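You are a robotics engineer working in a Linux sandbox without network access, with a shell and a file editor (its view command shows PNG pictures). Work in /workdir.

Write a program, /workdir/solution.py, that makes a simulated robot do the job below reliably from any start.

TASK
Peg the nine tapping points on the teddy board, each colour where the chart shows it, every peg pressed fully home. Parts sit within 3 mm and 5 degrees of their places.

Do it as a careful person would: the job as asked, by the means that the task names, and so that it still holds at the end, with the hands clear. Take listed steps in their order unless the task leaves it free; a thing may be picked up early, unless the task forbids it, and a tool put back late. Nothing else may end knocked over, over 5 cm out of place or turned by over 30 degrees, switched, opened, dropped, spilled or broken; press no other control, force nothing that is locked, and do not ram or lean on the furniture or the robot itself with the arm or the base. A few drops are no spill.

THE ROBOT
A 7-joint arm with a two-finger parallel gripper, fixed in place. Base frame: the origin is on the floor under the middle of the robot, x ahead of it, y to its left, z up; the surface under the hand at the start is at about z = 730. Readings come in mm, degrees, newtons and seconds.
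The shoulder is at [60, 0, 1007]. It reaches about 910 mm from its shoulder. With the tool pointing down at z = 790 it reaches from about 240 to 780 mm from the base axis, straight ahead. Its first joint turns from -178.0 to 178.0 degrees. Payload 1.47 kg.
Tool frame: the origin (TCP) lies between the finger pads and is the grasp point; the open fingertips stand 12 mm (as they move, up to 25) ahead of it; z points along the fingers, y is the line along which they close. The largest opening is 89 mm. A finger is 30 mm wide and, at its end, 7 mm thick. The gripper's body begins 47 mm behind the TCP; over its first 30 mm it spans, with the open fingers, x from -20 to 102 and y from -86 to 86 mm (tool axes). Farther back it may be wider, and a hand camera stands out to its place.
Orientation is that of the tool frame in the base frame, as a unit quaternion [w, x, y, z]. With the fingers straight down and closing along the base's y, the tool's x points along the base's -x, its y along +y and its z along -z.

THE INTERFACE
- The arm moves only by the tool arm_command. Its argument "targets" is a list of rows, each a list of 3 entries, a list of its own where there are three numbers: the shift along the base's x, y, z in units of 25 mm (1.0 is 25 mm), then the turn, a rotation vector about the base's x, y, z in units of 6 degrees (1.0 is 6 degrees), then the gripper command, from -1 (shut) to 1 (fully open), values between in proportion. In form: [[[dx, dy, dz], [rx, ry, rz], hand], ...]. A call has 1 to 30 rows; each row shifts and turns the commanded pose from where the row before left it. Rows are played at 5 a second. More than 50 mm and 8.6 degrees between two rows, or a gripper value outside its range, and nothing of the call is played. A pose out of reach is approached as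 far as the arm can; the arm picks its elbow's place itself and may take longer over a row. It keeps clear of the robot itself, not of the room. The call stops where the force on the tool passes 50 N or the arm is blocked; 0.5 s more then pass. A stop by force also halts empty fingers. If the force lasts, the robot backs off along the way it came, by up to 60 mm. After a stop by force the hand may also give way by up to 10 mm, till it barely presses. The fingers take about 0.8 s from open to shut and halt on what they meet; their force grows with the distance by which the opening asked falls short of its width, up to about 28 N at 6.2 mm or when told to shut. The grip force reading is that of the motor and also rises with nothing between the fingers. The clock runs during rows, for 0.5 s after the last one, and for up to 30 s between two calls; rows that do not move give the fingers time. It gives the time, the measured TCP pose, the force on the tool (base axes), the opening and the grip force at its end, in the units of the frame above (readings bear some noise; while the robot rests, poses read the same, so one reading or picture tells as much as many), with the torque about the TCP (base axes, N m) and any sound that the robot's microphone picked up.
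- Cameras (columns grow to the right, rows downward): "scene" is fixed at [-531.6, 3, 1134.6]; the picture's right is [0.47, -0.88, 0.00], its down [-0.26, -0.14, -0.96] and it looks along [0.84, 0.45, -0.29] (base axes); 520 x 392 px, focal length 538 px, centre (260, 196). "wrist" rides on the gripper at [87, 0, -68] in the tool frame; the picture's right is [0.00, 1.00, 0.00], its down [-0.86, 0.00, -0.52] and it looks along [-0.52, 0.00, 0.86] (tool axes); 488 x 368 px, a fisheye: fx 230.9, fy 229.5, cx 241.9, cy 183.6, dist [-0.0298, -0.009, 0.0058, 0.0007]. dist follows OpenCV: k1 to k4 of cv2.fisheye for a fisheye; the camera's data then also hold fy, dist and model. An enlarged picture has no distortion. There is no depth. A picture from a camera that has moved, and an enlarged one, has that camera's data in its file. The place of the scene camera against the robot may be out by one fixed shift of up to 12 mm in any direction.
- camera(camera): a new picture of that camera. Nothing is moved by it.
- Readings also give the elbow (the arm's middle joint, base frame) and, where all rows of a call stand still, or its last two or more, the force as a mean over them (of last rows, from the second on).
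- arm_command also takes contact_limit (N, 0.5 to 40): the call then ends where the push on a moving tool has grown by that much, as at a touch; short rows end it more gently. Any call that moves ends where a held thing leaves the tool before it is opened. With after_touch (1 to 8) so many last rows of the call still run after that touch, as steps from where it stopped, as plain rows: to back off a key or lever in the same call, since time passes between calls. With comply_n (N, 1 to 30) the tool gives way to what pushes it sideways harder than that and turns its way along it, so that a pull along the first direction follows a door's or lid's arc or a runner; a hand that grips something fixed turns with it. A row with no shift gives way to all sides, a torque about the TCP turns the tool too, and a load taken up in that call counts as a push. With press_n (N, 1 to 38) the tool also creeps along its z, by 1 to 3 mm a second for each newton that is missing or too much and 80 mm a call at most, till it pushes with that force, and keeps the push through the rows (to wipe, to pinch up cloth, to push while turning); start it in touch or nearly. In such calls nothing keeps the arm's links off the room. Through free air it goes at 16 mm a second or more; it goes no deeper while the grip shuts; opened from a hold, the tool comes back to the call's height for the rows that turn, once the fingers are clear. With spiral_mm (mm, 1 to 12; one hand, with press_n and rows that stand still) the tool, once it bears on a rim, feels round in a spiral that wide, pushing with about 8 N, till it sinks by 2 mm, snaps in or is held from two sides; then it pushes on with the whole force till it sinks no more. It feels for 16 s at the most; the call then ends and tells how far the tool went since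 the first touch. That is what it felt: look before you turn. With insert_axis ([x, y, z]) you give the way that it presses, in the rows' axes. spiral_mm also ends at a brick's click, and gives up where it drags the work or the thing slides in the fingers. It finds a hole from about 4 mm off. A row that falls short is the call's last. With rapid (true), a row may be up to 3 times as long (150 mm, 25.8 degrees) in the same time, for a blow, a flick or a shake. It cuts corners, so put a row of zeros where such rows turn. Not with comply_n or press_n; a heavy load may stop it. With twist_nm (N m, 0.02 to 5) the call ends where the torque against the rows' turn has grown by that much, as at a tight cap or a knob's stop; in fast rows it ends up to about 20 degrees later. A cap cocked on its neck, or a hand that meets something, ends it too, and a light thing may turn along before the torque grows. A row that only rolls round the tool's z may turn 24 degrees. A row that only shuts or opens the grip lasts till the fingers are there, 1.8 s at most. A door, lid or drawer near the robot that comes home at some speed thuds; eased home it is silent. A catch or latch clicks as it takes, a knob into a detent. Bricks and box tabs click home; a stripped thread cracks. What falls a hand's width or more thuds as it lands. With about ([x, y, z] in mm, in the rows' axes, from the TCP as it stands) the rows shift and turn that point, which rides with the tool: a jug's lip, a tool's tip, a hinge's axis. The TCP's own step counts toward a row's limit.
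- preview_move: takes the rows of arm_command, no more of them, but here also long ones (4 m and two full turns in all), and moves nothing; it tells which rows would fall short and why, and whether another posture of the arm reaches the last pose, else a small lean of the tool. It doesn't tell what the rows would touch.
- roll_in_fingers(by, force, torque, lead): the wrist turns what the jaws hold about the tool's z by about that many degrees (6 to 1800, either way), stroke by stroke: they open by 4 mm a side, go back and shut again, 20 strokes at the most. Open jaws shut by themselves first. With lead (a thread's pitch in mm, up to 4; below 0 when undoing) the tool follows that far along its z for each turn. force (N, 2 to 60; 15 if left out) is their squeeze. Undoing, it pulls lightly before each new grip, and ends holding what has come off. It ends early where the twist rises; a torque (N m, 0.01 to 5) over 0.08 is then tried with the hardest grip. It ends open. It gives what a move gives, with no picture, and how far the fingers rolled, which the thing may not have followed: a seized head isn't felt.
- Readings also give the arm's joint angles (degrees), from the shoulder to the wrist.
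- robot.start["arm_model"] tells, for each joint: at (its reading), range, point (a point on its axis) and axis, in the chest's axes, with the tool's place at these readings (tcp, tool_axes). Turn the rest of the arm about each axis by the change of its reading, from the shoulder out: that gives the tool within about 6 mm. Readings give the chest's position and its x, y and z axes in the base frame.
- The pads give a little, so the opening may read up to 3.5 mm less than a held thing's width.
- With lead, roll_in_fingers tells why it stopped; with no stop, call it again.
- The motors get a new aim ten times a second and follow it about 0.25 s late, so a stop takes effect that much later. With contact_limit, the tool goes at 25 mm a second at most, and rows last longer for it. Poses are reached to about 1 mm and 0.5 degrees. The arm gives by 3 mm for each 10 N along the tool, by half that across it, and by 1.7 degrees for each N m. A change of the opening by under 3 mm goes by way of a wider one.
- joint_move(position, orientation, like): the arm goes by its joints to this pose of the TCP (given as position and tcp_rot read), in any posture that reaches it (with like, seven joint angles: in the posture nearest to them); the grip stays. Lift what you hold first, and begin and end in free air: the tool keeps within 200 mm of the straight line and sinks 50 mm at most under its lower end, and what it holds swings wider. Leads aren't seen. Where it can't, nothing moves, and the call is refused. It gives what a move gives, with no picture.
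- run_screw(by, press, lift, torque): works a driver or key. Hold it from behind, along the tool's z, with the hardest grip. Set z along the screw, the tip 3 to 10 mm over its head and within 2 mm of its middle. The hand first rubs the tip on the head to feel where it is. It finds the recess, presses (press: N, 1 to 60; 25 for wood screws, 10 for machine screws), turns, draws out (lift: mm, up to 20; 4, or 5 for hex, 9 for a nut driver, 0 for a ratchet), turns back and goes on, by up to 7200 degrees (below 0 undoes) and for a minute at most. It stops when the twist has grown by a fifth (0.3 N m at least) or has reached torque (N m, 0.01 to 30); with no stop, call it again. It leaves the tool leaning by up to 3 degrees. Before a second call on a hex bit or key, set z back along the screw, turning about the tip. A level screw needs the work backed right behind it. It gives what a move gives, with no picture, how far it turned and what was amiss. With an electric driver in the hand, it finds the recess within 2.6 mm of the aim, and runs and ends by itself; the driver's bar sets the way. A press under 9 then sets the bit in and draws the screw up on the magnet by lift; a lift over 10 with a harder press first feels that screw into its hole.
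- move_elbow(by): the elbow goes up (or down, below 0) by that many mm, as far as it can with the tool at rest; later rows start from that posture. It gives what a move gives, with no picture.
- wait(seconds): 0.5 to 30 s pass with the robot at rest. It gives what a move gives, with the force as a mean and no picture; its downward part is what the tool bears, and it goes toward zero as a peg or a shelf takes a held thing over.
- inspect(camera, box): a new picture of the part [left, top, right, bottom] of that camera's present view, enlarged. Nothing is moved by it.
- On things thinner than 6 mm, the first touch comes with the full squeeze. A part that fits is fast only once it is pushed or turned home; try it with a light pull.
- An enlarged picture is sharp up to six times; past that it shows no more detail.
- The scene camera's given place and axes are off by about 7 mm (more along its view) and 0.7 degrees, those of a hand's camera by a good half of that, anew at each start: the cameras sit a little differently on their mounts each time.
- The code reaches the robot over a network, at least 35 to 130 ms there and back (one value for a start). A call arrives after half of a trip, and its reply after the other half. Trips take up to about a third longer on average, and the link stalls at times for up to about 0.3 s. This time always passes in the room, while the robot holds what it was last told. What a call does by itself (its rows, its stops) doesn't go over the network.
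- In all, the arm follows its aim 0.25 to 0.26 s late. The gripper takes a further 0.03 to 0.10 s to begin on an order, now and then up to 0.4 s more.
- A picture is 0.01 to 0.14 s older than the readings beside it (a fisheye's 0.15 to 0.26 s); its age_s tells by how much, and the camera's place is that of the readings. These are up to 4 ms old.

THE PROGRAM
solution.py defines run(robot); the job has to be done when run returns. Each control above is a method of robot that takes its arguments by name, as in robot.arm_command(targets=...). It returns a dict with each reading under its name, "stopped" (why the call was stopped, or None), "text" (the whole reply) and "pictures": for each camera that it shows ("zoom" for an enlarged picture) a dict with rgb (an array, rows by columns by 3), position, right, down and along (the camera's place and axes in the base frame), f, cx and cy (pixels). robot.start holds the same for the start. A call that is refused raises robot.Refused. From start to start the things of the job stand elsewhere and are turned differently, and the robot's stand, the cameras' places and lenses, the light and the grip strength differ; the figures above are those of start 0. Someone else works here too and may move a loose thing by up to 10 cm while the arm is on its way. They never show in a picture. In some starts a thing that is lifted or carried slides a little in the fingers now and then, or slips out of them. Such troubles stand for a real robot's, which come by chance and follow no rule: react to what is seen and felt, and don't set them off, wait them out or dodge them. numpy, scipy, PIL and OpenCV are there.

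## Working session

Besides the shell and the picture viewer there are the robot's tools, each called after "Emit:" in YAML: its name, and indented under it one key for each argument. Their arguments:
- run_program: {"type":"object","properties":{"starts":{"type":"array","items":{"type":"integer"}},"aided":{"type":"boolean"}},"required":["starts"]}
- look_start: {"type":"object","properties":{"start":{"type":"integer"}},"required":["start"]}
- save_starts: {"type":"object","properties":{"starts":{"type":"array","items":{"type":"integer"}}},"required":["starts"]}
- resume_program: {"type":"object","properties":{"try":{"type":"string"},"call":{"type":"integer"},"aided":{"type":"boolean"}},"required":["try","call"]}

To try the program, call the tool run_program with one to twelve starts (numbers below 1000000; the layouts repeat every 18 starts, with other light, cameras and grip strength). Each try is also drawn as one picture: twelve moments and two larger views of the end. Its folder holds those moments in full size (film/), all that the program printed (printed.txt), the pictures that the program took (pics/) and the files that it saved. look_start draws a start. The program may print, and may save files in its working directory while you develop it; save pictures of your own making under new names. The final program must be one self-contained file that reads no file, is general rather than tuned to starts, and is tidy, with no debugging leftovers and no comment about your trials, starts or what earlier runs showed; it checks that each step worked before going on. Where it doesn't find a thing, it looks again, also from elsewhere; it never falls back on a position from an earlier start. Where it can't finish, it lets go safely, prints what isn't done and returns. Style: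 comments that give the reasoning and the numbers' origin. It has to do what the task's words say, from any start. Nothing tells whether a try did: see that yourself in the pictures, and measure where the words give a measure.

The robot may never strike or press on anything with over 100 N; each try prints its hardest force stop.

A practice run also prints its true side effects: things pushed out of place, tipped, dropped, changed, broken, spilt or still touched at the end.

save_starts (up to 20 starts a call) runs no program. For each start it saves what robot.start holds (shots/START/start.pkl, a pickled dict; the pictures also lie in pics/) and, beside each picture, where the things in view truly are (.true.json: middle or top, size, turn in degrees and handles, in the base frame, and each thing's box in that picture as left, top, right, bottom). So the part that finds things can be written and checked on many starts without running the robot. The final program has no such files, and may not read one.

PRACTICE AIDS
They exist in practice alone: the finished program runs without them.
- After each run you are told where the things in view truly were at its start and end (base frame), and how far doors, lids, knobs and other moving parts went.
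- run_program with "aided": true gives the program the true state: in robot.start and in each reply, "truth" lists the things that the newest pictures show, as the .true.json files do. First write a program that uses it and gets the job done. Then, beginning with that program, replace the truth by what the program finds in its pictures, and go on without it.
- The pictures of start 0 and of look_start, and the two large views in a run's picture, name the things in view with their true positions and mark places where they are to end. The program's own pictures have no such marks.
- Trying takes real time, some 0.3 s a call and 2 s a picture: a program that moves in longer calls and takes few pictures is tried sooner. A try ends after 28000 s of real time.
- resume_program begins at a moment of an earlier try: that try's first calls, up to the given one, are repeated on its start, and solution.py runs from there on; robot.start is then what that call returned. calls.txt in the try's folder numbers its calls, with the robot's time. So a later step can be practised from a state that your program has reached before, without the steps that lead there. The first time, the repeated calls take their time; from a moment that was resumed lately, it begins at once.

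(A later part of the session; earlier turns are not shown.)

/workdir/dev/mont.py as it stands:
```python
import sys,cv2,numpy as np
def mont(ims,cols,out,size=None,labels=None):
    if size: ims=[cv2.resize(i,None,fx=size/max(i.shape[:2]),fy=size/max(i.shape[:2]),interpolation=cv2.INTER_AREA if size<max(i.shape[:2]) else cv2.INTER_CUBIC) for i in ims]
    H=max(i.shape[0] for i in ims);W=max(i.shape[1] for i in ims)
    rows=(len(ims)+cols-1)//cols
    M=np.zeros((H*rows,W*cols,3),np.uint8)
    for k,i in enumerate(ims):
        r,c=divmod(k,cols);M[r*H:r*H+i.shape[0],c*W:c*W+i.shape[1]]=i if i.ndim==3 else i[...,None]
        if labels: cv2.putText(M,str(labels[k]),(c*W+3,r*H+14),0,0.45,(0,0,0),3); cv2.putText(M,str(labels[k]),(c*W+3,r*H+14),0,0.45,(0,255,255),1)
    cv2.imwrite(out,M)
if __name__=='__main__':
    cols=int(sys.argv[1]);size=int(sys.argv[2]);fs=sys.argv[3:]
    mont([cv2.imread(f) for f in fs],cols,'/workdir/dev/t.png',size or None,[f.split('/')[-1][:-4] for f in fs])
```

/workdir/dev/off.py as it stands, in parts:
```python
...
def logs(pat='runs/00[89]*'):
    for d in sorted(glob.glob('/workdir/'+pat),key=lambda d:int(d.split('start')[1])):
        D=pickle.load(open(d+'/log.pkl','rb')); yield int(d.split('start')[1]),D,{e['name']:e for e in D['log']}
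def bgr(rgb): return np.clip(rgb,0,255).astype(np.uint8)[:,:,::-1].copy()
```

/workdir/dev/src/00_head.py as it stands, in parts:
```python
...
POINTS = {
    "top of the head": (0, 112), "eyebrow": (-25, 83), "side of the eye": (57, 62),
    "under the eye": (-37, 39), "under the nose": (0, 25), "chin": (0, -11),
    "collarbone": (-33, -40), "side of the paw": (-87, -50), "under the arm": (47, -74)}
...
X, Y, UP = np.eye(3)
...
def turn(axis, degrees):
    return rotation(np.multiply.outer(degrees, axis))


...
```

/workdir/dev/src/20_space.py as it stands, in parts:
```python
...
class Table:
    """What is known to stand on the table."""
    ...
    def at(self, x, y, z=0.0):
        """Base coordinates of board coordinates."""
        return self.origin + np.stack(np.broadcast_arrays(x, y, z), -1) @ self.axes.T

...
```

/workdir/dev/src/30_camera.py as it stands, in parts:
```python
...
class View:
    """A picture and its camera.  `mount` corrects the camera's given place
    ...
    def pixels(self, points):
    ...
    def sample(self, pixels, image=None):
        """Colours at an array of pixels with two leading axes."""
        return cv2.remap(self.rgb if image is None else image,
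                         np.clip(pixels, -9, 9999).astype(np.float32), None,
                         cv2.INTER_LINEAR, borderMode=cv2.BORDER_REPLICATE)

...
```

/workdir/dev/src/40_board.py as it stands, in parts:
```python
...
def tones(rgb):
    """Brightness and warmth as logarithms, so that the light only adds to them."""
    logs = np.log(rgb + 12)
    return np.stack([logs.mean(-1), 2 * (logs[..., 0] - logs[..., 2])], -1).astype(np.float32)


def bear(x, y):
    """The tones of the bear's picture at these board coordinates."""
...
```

```bash
cd /workdir; cat dev/src/20_space.py dev/src/30_camera.py
```

```text
# ------------------------------------------------------------ room to move in
FINGER_END, FINGER_HALF = 25.0, 15.0    # the nearly shut fingers, in tool axes
HAND_CAMERA = np.array([87.0, 0.0, -68.0])


def hand_shape(gap):
    """The hand as balls (x, y, z, radius) in tool axes, after the task's
    figures and pictures of it from the front and the side.  The pads, which
    work closest to other things, are points along their edges."""
    inner = gap / 2
    half = [(x, inner + y, FINGER_END, 0) for x in np.linspace(-13.5, 13.5, 10) for y in (0, 7)]
    half += [(x, inner + y, z, 0) for x in (-FINGER_HALF, FINGER_HALF) for y in (0, 7)
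             for z in (23.5, 20.5, 17, 13, 9, 4, -2, -8, -14)]
    half += [(x, inner + 11, z, 0) for x in (-8, 0, 8) for z in (15, 7, -2, -12)]
    half += [(x, inner + 7, z, 7) for x in (-9, 9) for z in (-22, -33)]     # knuckle
    half += [(0, inner + 24, -39, 12), (0, inner + 43, -50, 10)]            # linkage
    half += [(x, y, -59, 14) for x in (-10, 15) for y in (13, 39)]          # body
    half += [(0, 22, -90, 34), (0, 18, -125, 39)]
    half += [(-52, y, z, 5) for y in (5, 15) for z in (-89, -103, -117)]    # box at its back
    half += [(x, 7, z, 9) for x, z in ((84, -82), (96, -75), (104, -88), (91, -95))]  # camera
    half = np.array(half, float)
    # The camera's bracket, the flange, and the wrist in whichever way it points.
    middle = [(65, 0, -108, 12), (0, 0, -170, 55), (0, 0, -247, 120)]
    return np.vstack([half, half * [1, -1, 1, 1], middle])


def peg_shape(peg):
    """A peg as balls."""
    return np.array([[*(peg.head + s * peg.axis), r] for s, r in
                     ((-2, HEAD_R), (2, HEAD_R), (14, STEM_R), (TIP - STEM_R, STEM_R))])


def box_distance(points, box):
    out = np.abs((points - box.middle) @ box.axes) - box.half
    return norm(np.maximum(out, 0)) + np.minimum(out.max(-1), 0)


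def peg_distance(points, peg):
    offset = points - peg.head
    along = offset @ peg.axis
    radial = np.sqrt(np.maximum(dot(offset, offset) - along ** 2, 0))
    nearest = np.inf
    for middle, half, radius in ((0, HEAD_L / 2, HEAD_R), (TIP - STEM_L / 2, STEM_L / 2, STEM_R)):
        a, b = np.abs(along - middle) - half, radial - radius
        nearest = np.minimum(nearest, np.hypot(np.maximum(a, 0), np.maximum(b, 0))
                             + np.minimum(np.maximum(a, b), 0))
    return nearest


class Table:
    """What is known to stand on the table."""

    def __init__(self, origin, yaw):
        self.set_board(origin, yaw)
        self.chart = None           # Box
        self.clutter = []           # Boxes: the strips and other low things
        self.pegs = {}              # colour: Peg, loose or in the board

    def set_board(self, origin, yaw):
        self.origin, self.yaw, self.axes = np.array(origin, float), yaw, turn(UP, yaw)
        self.z = self.origin[2] - BOARD[2]

    def at(self, x, y, z=0.0):
        """Base coordinates of board coordinates."""
        return self.origin + np.stack(np.broadcast_arrays(x, y, z), -1) @ self.axes.T

    def on_board(self, points):
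        """Board coordinates of base coordinates."""
        return (points - self.origin) @ self.axes

    def boxes(self):
        # The charts of this table and its wall begin some way behind the board.
        # Till the chart is found, that limit is drawn at the board's very edge.
        limit = 170 if self.chart is None else 360
        back = Box(self.at(0, limit + 500), self.axes, np.array([2000, 500, 2000]))
        board = Box(self.at(0, 0, -BOARD[2] / 2), self.axes, BOARD / 2)
        return [board, back] + self.clutter + ([self.chart] if self.chart else [])

    def clearance(self, places, tools, shape, without=(), far=40.0):
        """Least distance, up to `far`, from a shape at each pose to anything."""
        points = (places[:, None] + shape[:, :3] @ np.swapaxes(tools, 1, 2)).reshape(-1, 3)
        radius = np.tile(shape[:, 3], len(places))
        foot = points[:, 2] - radius
        room = np.minimum(foot - self.z, far)
        for box in self.boxes():
            near = np.flatnonzero(foot < box.middle[2] + np.abs(box.axes[2]) @ box.half + far)
            room[near] = np.minimum(room[near], box_distance(points[near], box) - radius[near])
        low = np.flatnonzero(foot < self.origin[2] + HEAD_L + STEM_L + far)
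        for colour, peg in self.pegs.items():
            if colour not in without:
                near = low[norm(points[low] - peg.head) < far + TIP + radius[low]]
                room[near] = np.minimum(room[near], peg_distance(points[near], peg) - radius[near])
        return room.reshape(len(places), -1).min(1)

    def hidden(self, eyes, target, without=()):
        """For each eye, whether something stands between it and a point."""
        ways = unit(eyes - target)
        probe = np.array([[0, 0, s, 0] for s in (12, 20, 30, 42, 56, 80, 120)], float)
        tools = np.stack([*across(ways), ways], -1)
        return self.clearance(np.tile(target, (len(eyes), 1)), tools, probe, without) < 4


def find_path(arm, table, goal, shape, without=()):
    """Rows from the present pose to a goal: straight if that is clear, else
    higher up, else by way of the open space over the board's near half."""
    start = (arm.place, arm.tool)
    ends = table.clearance(np.array([start[0], goal[0]]), np.array([start[1], goal[1]]), shape, without)
    wanted = min(14.0, ends.min() - 1)
    routes = []
    for rise in (0, 25, 60, 120):
        first, last = (start[0] + rise * UP, start[1]), (goal[0] + rise * UP, goal[1])
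        routes.append([first, last])
        for x, y in ((0, -40), (-130, -90), (130, -90), (0, -170)):
            between = table.at(x, y)
            between[2] = max(first[0][2], last[0][2])
            routes.append([first, (between, start[1]), (between, goal[1]), last])
            halfway = arm.sweep(first, last)[1]
            routes.append([first, (between, halfway[len(halfway) // 2]), last])
    best = None
    for route in routes:
        stops = [start] + route + [goal]
        legs = [arm.sweep(a, b) for a, b in zip(stops, stops[1:])
                if norm(a[0] - b[0]) + norm(a[1] - b[1]).sum() > 1e-6] or [arm.sweep(start, goal)]
        places, tools = (np.concatenate(part) for part in zip(*legs))
        # Rows lie up to 45 mm apart, so two more poses between them are checked.
        before = np.vstack([start[0], places[:-1]])
        room = min(table.clearance(places + part * (before - places), tools, shape, without).min()
                   for part in (0, 1 / 3, 2 / 3))
        # The robot may start in a pose that the plans would avoid: such rows
        # count only once it has left them.
        unfit = np.isinf(arm.strain(places, tools))
        if np.isinf(arm.strain(start[0][None], start[1][None])[0]):
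            unfit &= np.cumsum(~unfit) > 0
        fault = max(0, wanted - room) + 2 * unfit.sum()
        if room > min(3.0, wanted) and (best is None or fault < best[0]):
            best = (fault, places, tools)
            if fault == 0:
                break
    if best is None:
        raise Trouble("no clear path")
    return best[1:]


def travel(arm, table, place, tool, held=None, without=()):
    """Takes the hand, and the peg that it may hold (in tool axes), to a pose."""
    shape = hand_shape(max(arm.gap, (arm.grip + 1) * FULL_GAP / 2))
    if held is not None:
        shape = np.vstack([shape, peg_shape(held)])
    for _ in range(2):
        if not arm.follow(*find_path(arm, table, (place, tool), shape, without), rest=2):
            raise Trouble("stopped on the way: " + str(arm.reading["stopped"]))
        if norm(arm.place - place) < 5 and norm(turn_between(arm.tool, tool)) < 3:
            return
        if table.clearance(arm.place[None], arm.tool[None], shape, without)[0] > 30:
            arm.raise_elbow()
    raise Trouble("the arm fell short of its pose")


def find_view(arm, table, target, distance, prefer, without=(), spread=0.0):
    """A pose from which the hand camera sees a point from that distance.

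    prefer(rays, tools) gives the cost of looking along each ray.  The part of
    the picture that the fingers leave free reaches from 36 degrees behind the
    tool's z to 13 before it; `spread` degrees of it are kept round the point.
    """
    size, heading = grid((15, 30, 45), range(0, 360, 45))
    leans = np.vstack([np.zeros(3), size[:, None] * turn(UP, heading)[:, :, 0]])
    bearings = np.unique(np.clip([-26, -12, 2], min(-12, spread - 36), max(-12, 13 - spread)))
    lean, spin, bearing = grid(range(len(leans)), range(0, 360, 15), bearings)
    tools = orientation(leans[lean.astype(int)], spin)
    rays = apply(tools, turn(Y, bearing)[:, :, 2])
    places = target - distance * rays - apply(tools, HAND_CAMERA)
    cost = (arm.strain(places, tools) + prefer(rays, tools)
            + norm(turn_between(arm.tool, tools)) / 90 + norm(places - arm.place) / 400)
    order = np.argsort(cost)[:np.isfinite(cost).sum()]
    for first in range(0, len(order), 100):
        some = order[first:first + 100]
        good = table.clearance(places[some], tools[some], hand_shape(30)) > 18
        if target[2] < table.origin[2] + HEAD_L + STEM_L:      # nothing hides a high point
            good &= ~table.hidden(target - distance * rays[some], target, without)
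        if good.any():
            return places[some[good][0]], tools[some[good][0]]
    raise Trouble("no pose to look from")


def along(ray, slack=12.0):
    """A preference for views along a ray."""
    return lambda rays, tools: (angle(rays, unit(ray)) / slack) ** 2


# ------------------------------------------------------------------- pictures
class View:
    """A picture and its camera.  `mount` corrects the camera's given place
    and axes: a shift and a rotation vector, both in its own axes."""

    def __init__(self, picture, mount=np.zeros(6)):
        self.picture, self.rgb = picture, picture["rgb"].astype(np.float32)
        self.size = np.array(self.rgb.shape[1::-1])
        self.focal = np.array([picture["f"], picture.get("fy", picture["f"])])
        # OpenCV counts from the middle of the first pixel, the robot from its corner.
        self.centre = np.array([picture["cx"], picture["cy"]]) - 0.5
        self.set_mount(mount)

    def set_mount(self, mount):
        given = np.stack([unit(self.picture[k]) for k in ("right", "down", "along")], 1)
        self.eye = np.array(self.picture["position"]) + given @ mount[:3]
        self.axes = given @ rotation(mount[3:])

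    def pixels(self, points):
        local = (points - self.eye) @ self.axes
        if self.picture.get("model") == "fisheye":
            off = np.arctan2(norm(local[..., :2]), local[..., 2])
            bent = off * np.polyval([*self.picture["dist"][::-1], 1], np.minimum(off, 1.3) ** 2)
            flat = unit(local[..., :2]) * bent[..., None]
        else:
            flat = local[..., :2] / np.maximum(local[..., 2:], 1e-3)
        return self.centre + self.focal * flat

    def covers(self, pixels, margin=0):
        return ((pixels >= margin) & (pixels <= self.size - 1 - margin)).all(-1)

    def sample(self, pixels, image=None):
        """Colours at an array of pixels with two leading axes."""
        return cv2.remap(self.rgb if image is None else image,
                         np.clip(pixels, -9, 9999).astype(np.float32), None,
                         cv2.INTER_LINEAR, borderMode=cv2.BORDER_REPLICATE)

    def box(self, points):
        """The square of the picture that holds these points."""
        pixels = self.pixels(points)
        low, high = np.clip(pixels.min(0), 0, self.size), np.clip(pixels.max(0), 0, self.size)
        half = np.clip((high - low).max() / 2, 30, self.size.min() / 2)
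        middle = np.clip((low + high) / 2, half, self.size - half)
        return [float(v) for v in (*(middle - half), *(middle + half))]


class Eyes:
    """Takes the hand camera's pictures."""

    def __init__(self, robot, arm):
        self.robot, self.arm, self.mount = robot, arm, np.zeros(6)
        # The start picture, carried along with the tool, tells where a point
        # will appear, which spares a whole picture before each enlarged one.
        self.guide = View(robot.start["pictures"]["wrist"])
        self.guide_pose = (arm.place, arm.tool)

    def whole(self, camera="wrist"):
        picture = self.robot.camera(camera=camera)["pictures"][camera]
        return View(picture, self.mount if camera == "wrist" else np.zeros(6))

    def enlarged(self, middle, radius):
        """An enlarged picture of a ball."""
        local = (middle - self.arm.place) @ self.arm.tool
        rim = local + radius * np.vstack([(a, -a) for a in across(unit(local - HAND_CAMERA))])
        box = self.guide.box(self.guide_pose[0] + rim @ self.guide_pose[1].T)
        return View(self.robot.inspect(camera="wrist", box=box)["pictures"]["zoom"], self.mount)
```

```bash
cd /workdir; cat dev/src/40_board.py dev/collect.py dev/off.py; nproc; free -g
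```

```text
# ------------------------------------------------------- the board, the chart
# The printed bear as ellipses (x, y, half width, half height) in board axes.
BEAR_FUR = ((0, 52, 77, 75), (0, -72, 62, 67), (-61, 116, 26, 26), (61, 116, 26, 26),
            (-72, -46, 33, 19), (72, -46, 33, 19), (-54, -123, 27, 22), (54, -123, 27, 22))
BEAR_LIGHT = ((0, -86, 31, 36), (0, 28, 26, 27), (-61, 116, 14, 14), (61, 116, 14, 14),
              (-56, -123, 14, 11), (56, -123, 14, 11))
RING_R = 9.5                        # the white ring round each hole
HOLE_R = 5.7


def tones(rgb):
    """Brightness and warmth as logarithms, so that the light only adds to them."""
    logs = np.log(rgb + 12)
    return np.stack([logs.mean(-1), 2 * (logs[..., 0] - logs[..., 2])], -1).astype(np.float32)


def bear(x, y):
    """The tones of the bear's picture at these board coordinates."""
    def within(ellipses):
        return np.any([np.hypot((x - a) / w, (y - b) / h) < 1 for a, b, w, h in ellipses], 0)

    rgb = np.full(x.shape + (3,), 160, np.float32)
    rgb[(np.abs(x) < BOARD[0] / 2) & (np.abs(y) < BOARD[1] / 2)] = (195, 160, 110)
    rgb[within(BEAR_FUR)] = (140, 90, 58)
    rgb[within(BEAR_LIGHT)] = (180, 140, 90)
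    return tones(rgb)


def plane(origin, u, v, us, vs):
    """A grid of points on a plane: columns along u, rows along v."""
    return origin + np.multiply.outer(us, u)[None] + np.multiply.outer(vs, v)[:, None]


def flat_tones(view, points):
    """The picture laid onto a grid of points; what it doesn't show is blank."""
    pixels = view.pixels(points)
    flat, seen = tones(view.sample(pixels)), view.covers(pixels)
    flat[~seen] = flat[seen].mean(0) if seen.any() else 0
    return flat


def best_match(image, template):
    """The highest correlation of a template, and the (column, row) of its middle."""
    _, score, _, corner = cv2.minMaxLoc(cv2.matchTemplate(image, template, cv2.TM_CCOEFF_NORMED))
    return score, np.array(corner) + (np.array(template.shape[1::-1]) - 1) / 2


def match_board(view, around, reach, step, yaws):
    """(score, origin, yaw) of the best match for the board within reach of a point."""
    ticks = np.arange(-reach - 170, reach + 171, step)
    template = bear(*np.meshgrid(np.arange(-120, 121, step), np.arange(-160, 161, step)))
    found = []
    for yaw in yaws:
        axes = turn(UP, yaw)
        score, cell = best_match(flat_tones(view, plane(around, *axes.T[:2], ticks, ticks)), template)
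        found.append((score, around + axes[:, :2] @ (ticks[0] + step * cell), yaw))
    return max(found, key=lambda f: f[0])


def spot_board(view, around, reach):
    _, origin, yaw = match_board(view, around, reach, 8, range(0, 360, 9))
    return match_board(view, origin, 24, 2, yaw + np.arange(-8, 9, 2))


def find_ring(view, guess, reach):
    """The point of the board's plane, near a guess, where a view shows an open
    hole in its white ring; None if it shows none."""
    step = 0.25
    ticks = np.arange(-reach - 12, reach + 12.01, step)
    pixels = view.pixels(plane(guess, X, Y, ticks, ticks))
    if not view.covers(pixels[len(ticks) // 2, len(ticks) // 2], 12):
        return None
    # White stands out from brown and tan best in blue.
    flat = np.log(view.sample(pixels)[..., 2] + 12)
    radius = np.hypot(*np.meshgrid(*[np.arange(-12, 12.01, step)] * 2))
    ring = cv2.GaussianBlur(((radius > HOLE_R) & (radius < RING_R)).astype(np.float32), (0, 0), 2)
    score, cell = best_match(flat, ring)
    if score < 0.6:
        return None
    # The ring's outer edge is the more exact one: the hole's wall blurs the inner.
    middle = guess + np.append(ticks[0] + step * cell, 0)
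    ways, radii = turn(UP, np.arange(0, 360, 10))[:, :, 0], np.arange(RING_R - 1.5, RING_R + 1.5, 0.1)
    blue = view.sample(view.pixels(middle + ways[:, None] * radii[:, None]))[..., 2]
    fall = np.maximum(-np.diff(blue, axis=1), 0) ** 3 + 1e-9
    edge = fall @ (radii[1:] + radii[:-1]) / 2 / fall.sum(1)
    fit = least_squares(lambda c: ways[:, :2] @ c[:2] + c[2] - edge, [0, 0, RING_R],
                        loss="cauchy", f_scale=0.15)
    return middle + np.append(fit.x[:2], 0)


def calibrate(views, table, mount):
    """Fits the board's pose and the hand camera's mount to the rings in views
    from different sides.  Gives the mount; the board is set in the table."""
    spots = np.array(list(POINTS.values()))
    seen = []
    for view in views:
        _, origin, yaw = match_board(view, table.origin, 30, 2, table.yaw + np.arange(-4, 5, 2))
        for spot in spots:
            ring = find_ring(view, Table(origin, yaw).at(*spot), 6)
            if ring is not None:
                seen.append((view, spot, view.pixels(ring)))
    if len(seen) < 4 * len(views):
        raise Trouble("the board's rings were not seen")

    def misfit(x):
        table.set_board(x[:3], x[3])
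        for view in views:
            view.set_mount(x[4:])
        # In mm at the board; the mount is held weakly to the task's 4 mm and 0.4 degrees.
        off = [(view.pixels(table.at(*spot)) - pixel) / view.focal * norm(table.origin - view.eye)
               for view, spot, pixel in seen]
        return np.concatenate(off + [0.15 * x[4:] / [4, 4, 4, 0.4, 0.4, 0.4]])

    fit = least_squares(misfit, [*table.origin, table.yaw, *mount], loss="soft_l1", f_scale=0.3)
    if np.median(np.abs(misfit(fit.x))) > 0.5:
        raise Trouble("the board's rings do not fit its pattern")
    return fit.x[4:]


import pickle, json
def run(robot):
    arm=Arm(robot); eyes=Eyes(robot,arm); log=[]; drift=[]
    T={}
    def upd(o):
        for t in o.get('truth',[]): T[t['name']+('' if t['name']!='peg strip' else str(round(t['centre'][0]/150))+str(round(t['centre'][1]/150)))]=t
    upd(robot.start)
    b=T['teddy board']; table=Table([*b['centre'][:2],757],b['yaw'])
    def go(name,target,dist,prefer,radius,whole=False,**kw):
        try:
            p,R=find_view(arm,table,target,dist,prefer,**kw); travel(arm,table,p,R)
        except Trouble as e:
            print(name,'TROUBLE',e); return None
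        if abs(arm.reading['joint angles'][2])>30:
            q0=arm.reading['joint angles']; t0=arm.reading['time_s']; p0=arm.place
            arm.reading=robot.move_elbow(by=150); drift.append((name,q0,arm.reading['joint angles'],arm.reading['time_s']-t0,arm.place-p0))
        v=eyes.enlarged(target,radius); upd(arm.reading)
        log.append(dict(name=name,pic=v.picture,p=arm.place,R=arm.tool,truth=dict(T),t=arm.reading['time_s']))
        if whole: log.append(dict(name=name+'_whole',pic=eyes.whole().picture,p=arm.place,R=arm.tool,truth=dict(T)))
        return unit(target-v.eye)
    arm.aim_fingers(0)
    arm.raise_elbow()
    seen=[]
    def cal(rays,tools):
        c=(beyond(angle(rays,-UP),0,30)/8)**2
        for R in seen: c=c+(beyond(norm(turn_between(R,tools)),80,999)/20)**2+(beyond(angle(tools[:,:,2],R[:,2]),25,999)/12)**2
        return c
    for i in range(3):
        go('board%d'%i,table.at(-5,18),290,cal,125,whole=i==0,spread=20); seen.append(arm.tool)
    ch=T.get('points chart')
    go('chart',table.at(-60,290,110),340,along(table.axes@[0,0.75,-0.66],20),230,whole=True,spread=24)
    ch=T.get('points chart',dict(centre=table.at(20,330),yaw=table.yaw+5))
    if ch:
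        A=turn(UP,ch['yaw']); foot=np.array([*ch['centre'][:2],730])-A[:,1]*96.5; B=A@turn(X,-CHART_LEAN)
        table.chart=Box(foot+B@[0,50,150],B,np.array([210,50,150.]))
    
    quads=[(-165,-100),(-165,100),(180,100),(180,-100)]
    for i,(x,y) in enumerate(quads):
        for j,s in enumerate((-1,1)):
            go('survey%d%d'%(i,j),table.at(x,y,-10),290,along(table.axes@[0,0.36*s,-1]),150,spread=24)
    upd(arm.reading)
    for n,t in T.items():
        if n.endswith(' peg'): table.pegs[n]=Peg(np.array(t['centre'])+[0,0,7 if t['tilt']<10 else 0],-UP)
    for n in sorted(table.pegs,key=lambda n:np.arctan2(*table.on_board(table.pegs[n].head)[:2])):
        rs=[]
        def close(rays,tools):
            c=(beyond(angle(rays,-UP),22,38)/6)**2
            for r in rs: c=c+(beyond(angle(rays,r),45,999)/8)**2
            return c
        for j in range(2):
            r=go(n+str(j),np.array(T[n]['centre']),170,close,42,without=(n,),spread=12)
            if r is not None: rs.append(r)
    pickle.dump(dict(start=robot.start,log=log,drift=drift),open('log.pkl','wb'))
import sys,pickle,time,glob,json,re; sys.path.insert(0,'/workdir/dev')
for f in sorted(glob.glob('/workdir/dev/src/*.py')): exec(compile(open(f).read(),f,'exec'))
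from mont import mont
np.set_printoptions(precision=2,suppress=True,linewidth=200)
def logs(pat='runs/00[89]*'):
    for d in sorted(glob.glob('/workdir/'+pat),key=lambda d:int(d.split('start')[1])):
        D=pickle.load(open(d+'/log.pkl','rb')); yield int(d.split('start')[1]),D,{e['name']:e for e in D['log']}
def bgr(rgb): return np.clip(rgb,0,255).astype(np.uint8)[:,:,::-1].copy()
2
               total        used        free      shared  buff/cache   available
Mem:               3           0           3           0           0           3
Swap:              0           0           0
```

```bash
cd /workdir; cat dev/mont.py dev/list.py | head -60; python3 dev/list.py 2>/dev/null | head -60 | cut -c1-260; cat > dev/t5.py <<'E'
exec(open('/workdir/dev/off.py').read())
for s,D,L in logs('runs/009_start14'):
    ims=[bgr(L[n]['pic']['rgb']) for n in ['board0_whole','board0','chart_whole','chart','survey00','survey10','survey20','survey30','green peg0','green peg1','white peg0','black peg1']]
    mont(ims,4,'/workdir/dev/t.png',420)
E
python3 dev/t5.py
```

```text
import sys,cv2,numpy as np
def mont(ims,cols,out,size=None,labels=None):
    if size: ims=[cv2.resize(i,None,fx=size/max(i.shape[:2]),fy=size/max(i.shape[:2]),interpolation=cv2.INTER_AREA if size<max(i.shape[:2]) else cv2.INTER_CUBIC) for i in ims]
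    H=max(i.shape[0] for i in ims);W=max(i.shape[1] for i in ims)
    rows=(len(ims)+cols-1)//cols
    M=np.zeros((H*rows,W*cols,3),np.uint8)
    for k,i in enumerate(ims):
        r,c=divmod(k,cols);M[r*H:r*H+i.shape[0],c*W:c*W+i.shape[1]]=i if i.ndim==3 else i[...,None]
        if labels: cv2.putText(M,str(labels[k]),(c*W+3,r*H+14),0,0.45,(0,0,0),3); cv2.putText(M,str(labels[k]),(c*W+3,r*H+14),0,0.45,(0,255,255),1)
    cv2.imwrite(out,M)
if __name__=='__main__':
    cols=int(sys.argv[1]);size=int(sys.argv[2]);fs=sys.argv[3:]
    mont([cv2.imread(f) for f in fs],cols,'/workdir/dev/t.png',size or None,[f.split('/')[-1][:-4] for f in fs])
import pickle, numpy as np, cv2, json,sys
for s in map(int,sys.argv[1:]):
    d=pickle.load(open(f'shots/{s}/start.pkl','rb'))
    T={}
    for cam in ['scene','wrist']:
        for t in json.load(open(f'shots/{s}/pics/000_{cam}.true.json'))['things']: T[t['name']]=t
    b=T['teddy board'];a=np.radians(b['yaw']);R=np.array([[np.cos(a),-np.sin(a)],[np.sin(a),np.cos(a)]])
    print(s,d['position'],d['joint angles'],'board',b['centre'],b['yaw'],b['foot_top_z'])
    o=[]
    for n,t in T.items():
        if n=='teddy board': continue
        if 'centre' not in t: o.append(str(t)); continue
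        p=R.T@(np.array(t['centre'][:2])-b['centre'][:2])
        o.append(f"{n.replace(' peg','')}({p[0]:.0f},{p[1]:.0f}"+(f",z{t['centre'][2]:.0f}" if t['centre'][2]!=748 else '')+(f",T{t['tilt']}" if t.get('tilt') else '')+f",r{np.hypot(*t['centre'][:2]):.0f})")
    print('    ',' '.join(o))
```

View /workdir/dev/t.png

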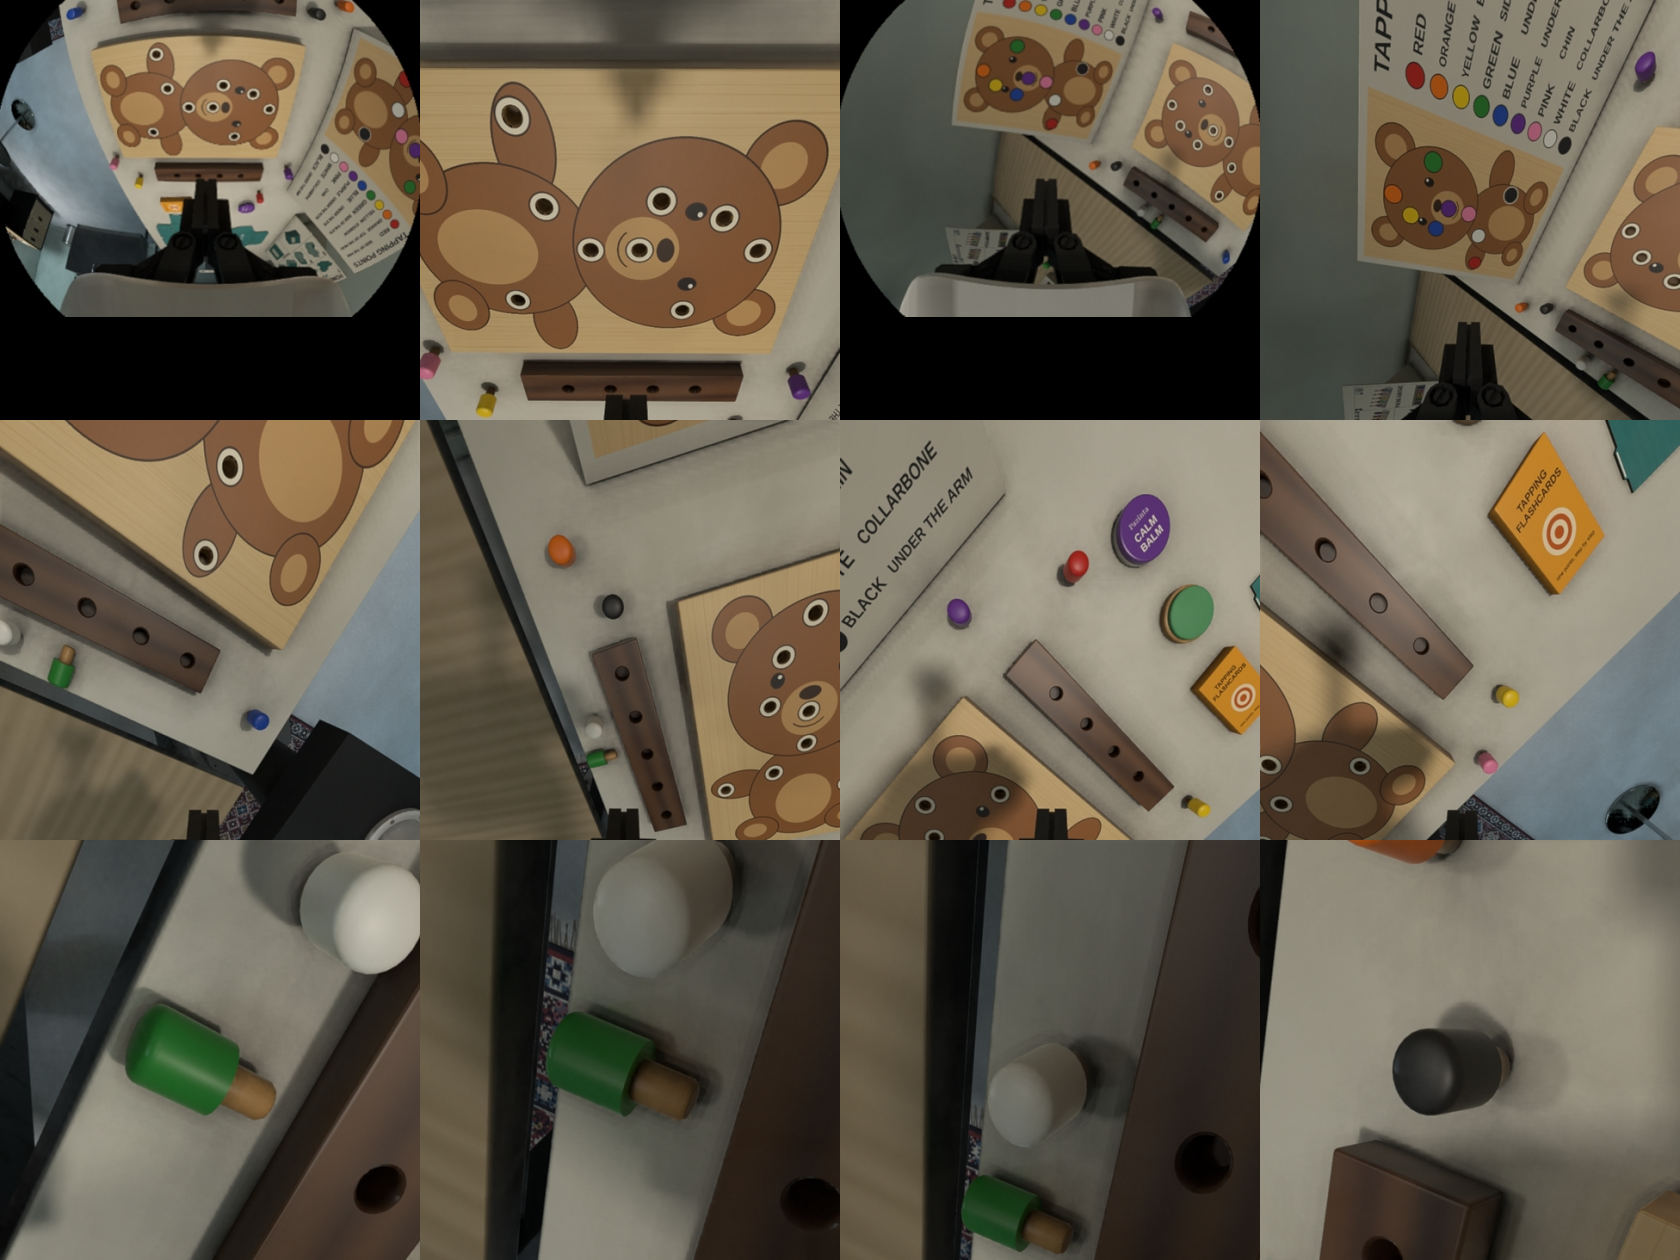

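```bash
cd /workdir; python3 - <<'E'
import re
p='dev/src/40_board.py'; s=open(p).read()
old=s[s.index('def tones(rgb):'):s.index('def bear(x, y):')]
new='''def tones(rgb):
    """Brightness, redness and yellowness as logarithms, so that the light only
    adds to them.  Redness sets the fur off best and is weighted most."""
    red, green, blue = np.moveaxis(np.log(rgb + 12), -1, 0)
    return np.stack([(red + green + blue) / 10, 5 * (red - green), (green - blue) / 2], -1).astype(np.float32)


'''
open(p,'w').write(s.replace(old,new))
E
cat > dev/t5.py <<'E'
exec(open('/workdir/dev/off.py').read())
cal=pickle.load(open('dev/cal.pkl','rb'))
C={}
for s,D,L in logs():
    m,o,y=cal[s]; tb=Table(o,y)
    w=[]
    for i in range(3):
        v=View(L['board%d'%i]['pic'],m)
        ring=np.array([tb.at(*p)+7.6*turn(UP,np.arange(0,360,30))[:,:,0] for p in POINTS.values()])
        w.append(np.median(v.sample(v.pixels(ring)).reshape(-1,3),0))
    tabs=[np.median(L[n]['pic']['rgb'].reshape(-1,3),0) for n in ('survey20','survey21')]
    print(s,np.array(w).round().astype(int).tolist(),np.array(tabs).astype(int).tolist())
    W=np.mean(w,0)
    for n,e in L.items():
        if ' peg' in n:
            t=e['truth'][n[:-1]]
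            if t['tilt']>10: 
                if n[-1]=='0': print('   ',t)
                continue
            v=View(e['pic'],m); c=np.array(t['centre'])+[0,0,9]
            px=v.pixels(c)+np.stack(np.meshgrid(*[np.arange(-30,31,4)]*2),-1)
            C.setdefault(n[:-5],[]).append(np.percentile(v.sample(px).reshape(-1,3)/W,50,axis=0))
for k,a in C.items():
    a=np.array(a); n=a/a.max(1)[:,None]
    print(k,'norm',np.median(n,0),'lo',n.min(0),'hi',n.max(0),'value',np.percentile(a.max(1),[0,50,100]))
E
python3 dev/t5.py | cut -c1-250
```

```text
0 [[176, 159, 133], [162, 146, 123], [177, 159, 134]] [[119, 106, 90], [122, 107, 91]]
1 [[223, 220, 194], [197, 195, 172], [224, 222, 196]] [[163, 162, 147], [172, 170, 152]]
3 [[144, 148, 133], [192, 197, 179], [187, 191, 175]] [[144, 148, 135], [142, 143, 129]]
    {'name': 'yellow peg', 'centre': [471.0, 374.0, 739.0], 'size': [18.0, 18.0, 36.0], 'yaw': 85.0, 'tilt': 90, 'foot_top_z': [728.0, 749.0]}
4 [[192, 186, 166], [179, 174, 155], [157, 155, 139]] [[140, 134, 123], [139, 133, 121]]
5 [[232, 217, 180], [201, 190, 159], [243, 227, 190]] [[183, 173, 149], [186, 173, 146]]
7 [[213, 205, 177], [187, 181, 154], [215, 207, 178]] [[171, 163, 141], [148, 142, 120]]
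8 [[206, 202, 176], [145, 143, 126], [178, 175, 153]] [[133, 131, 119], [134, 133, 121]]
10 [[192, 192, 178], [182, 182, 169], [198, 198, 184]] [[136, 137, 129], [138, 136, 126]]
11 [[178, 182, 166], [188, 192, 176], [194, 198, 182]] [[136, 137, 127], [135, 136, 126]]
    {'name': 'black peg', 'centre': [221.0, 542.0, 739.0], 'size': [18.0, 18.0, 36.0], 'yaw': 90.0, 'tilt': 90, 'foot_top_z': [726.0, 751.0]}
    {'name': 'purple peg', 'centre': [575.0, 617.0, 739.0], 'size': [18.0, 18.0, 36.0], 'yaw': -91.0, 'tilt': 90, 'foot_top_z': [728.0, 749.0]}
    {'name': 'yellow peg', 'centre': [602.0, 556.0, 739.0], 'size': [18.0, 18.0, 36.0], 'yaw': 143.0, 'tilt': 90, 'foot_top_z': [730.0, 748.0]}
13 [[185, 174, 149], [198, 187, 160], [186, 177, 152]] [[138, 130, 110], [150, 140, 118]]
    {'name': 'orange peg', 'centre': [274.0, 474.0, 747.0], 'size': [18.0, 18.0, 36.0], 'yaw': -16.0, 'tilt': 37, 'foot_top_z': [726.0, 767.0]}
14 [[189, 179, 154], [193, 185, 159], [167, 158, 136]] [[149, 140, 122], [148, 138, 120]]
    {'name': 'green peg', 'centre': [82.0, 529.0, 739.0], 'size': [18.0, 18.0, 36.0], 'yaw': -89.0, 'tilt': 90, 'foot_top_z': [726.0, 751.0]}
15 [[180, 180, 164], [170, 170, 155], [167, 166, 152]] [[143, 144, 135], [141, 142, 132]]
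16 [[216, 209, 181], [202, 196, 170], [225, 218, 189]] [[158, 154, 138], [174, 169, 148]]
    {'name': 'white peg', 'centre': [94.0, 564.0, 738.0], 'size': [18.0, 18.0, 36.0], 'yaw': -109.0, 'tilt': 121, 'foot_top_z': [718.0, 758.0]}
17 [[220, 210, 182], [200, 190, 163], [220, 210, 181]] [[159, 150, 132], [166, 155, 137]]
    {'name': 'pink peg', 'centre': [643.0, 476.0, 739.0], 'size': [18.0, 18.0, 36.0], 'yaw': -137.0, 'tilt': 90, 'foot_top_z': [729.0, 749.0]}
29 [[186, 166, 141], [180, 159, 136], [173, 154, 131]] [[129, 112, 97], [135, 118, 102]]
    {'name': 'black peg', 'centre': [221.0, 542.0, 739.0], 'size': [18.0, 18.0, 36.0], 'yaw': 90.0, 'tilt': 90, 'foot_top_z': [726.0, 751.0]}
    {'name': 'purple peg', 'centre': [575.0, 617.0, 739.0], 'size': [18.0, 18.0, 36.0], 'yaw': -91.0, 'tilt': 90, 'foot_top_z': [728.0, 749.0]}
orange norm [1.   0.53 0.23] lo [1.   0.49 0.14] hi [1.   0.56 0.32] value [0.56 0.91 1.07]
blue norm [0.27 0.43 1.  ] lo [0.21 0.4  1.  ] hi [0.34 0.48 1.  ] value [0.45 0.77 0.93]
green norm [0.44 1.   0.53] lo [0.37 1.   0.44] hi [0.5  1.   0.59] value [0.35 0.54 0.67]
white norm [0.92 0.95 1.  ] lo [0.9  0.93 1.  ] hi [0.95 0.97 1.  ] value [0.59 0.93 1.14]
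black norm [0.89 0.92 1.  ] lo [0.81 0.88 0.98] hi [1.   0.97 1.  ] value [0.12 0.26 0.32]
red norm [1.   0.32 0.31] lo [1.   0.27 0.25] hi [1.   0.39 0.41] value [0.39 0.78 0.94]
purple norm [0.65 0.39 1.  ] lo [0.62 0.32 1.  ] hi [0.72 0.47 1.  ] value [0.39 0.71 0.8 ]
pink norm [1.   0.6  0.84] lo [1.   0.57 0.74] hi [1.   0.64 0.87] value [0.49 0.98 1.09]
yellow norm [1.   0.88 0.21] lo [1.   0.85 0.14] hi [1.   0.9  0.31] value [0.52 1.   1.09]
```

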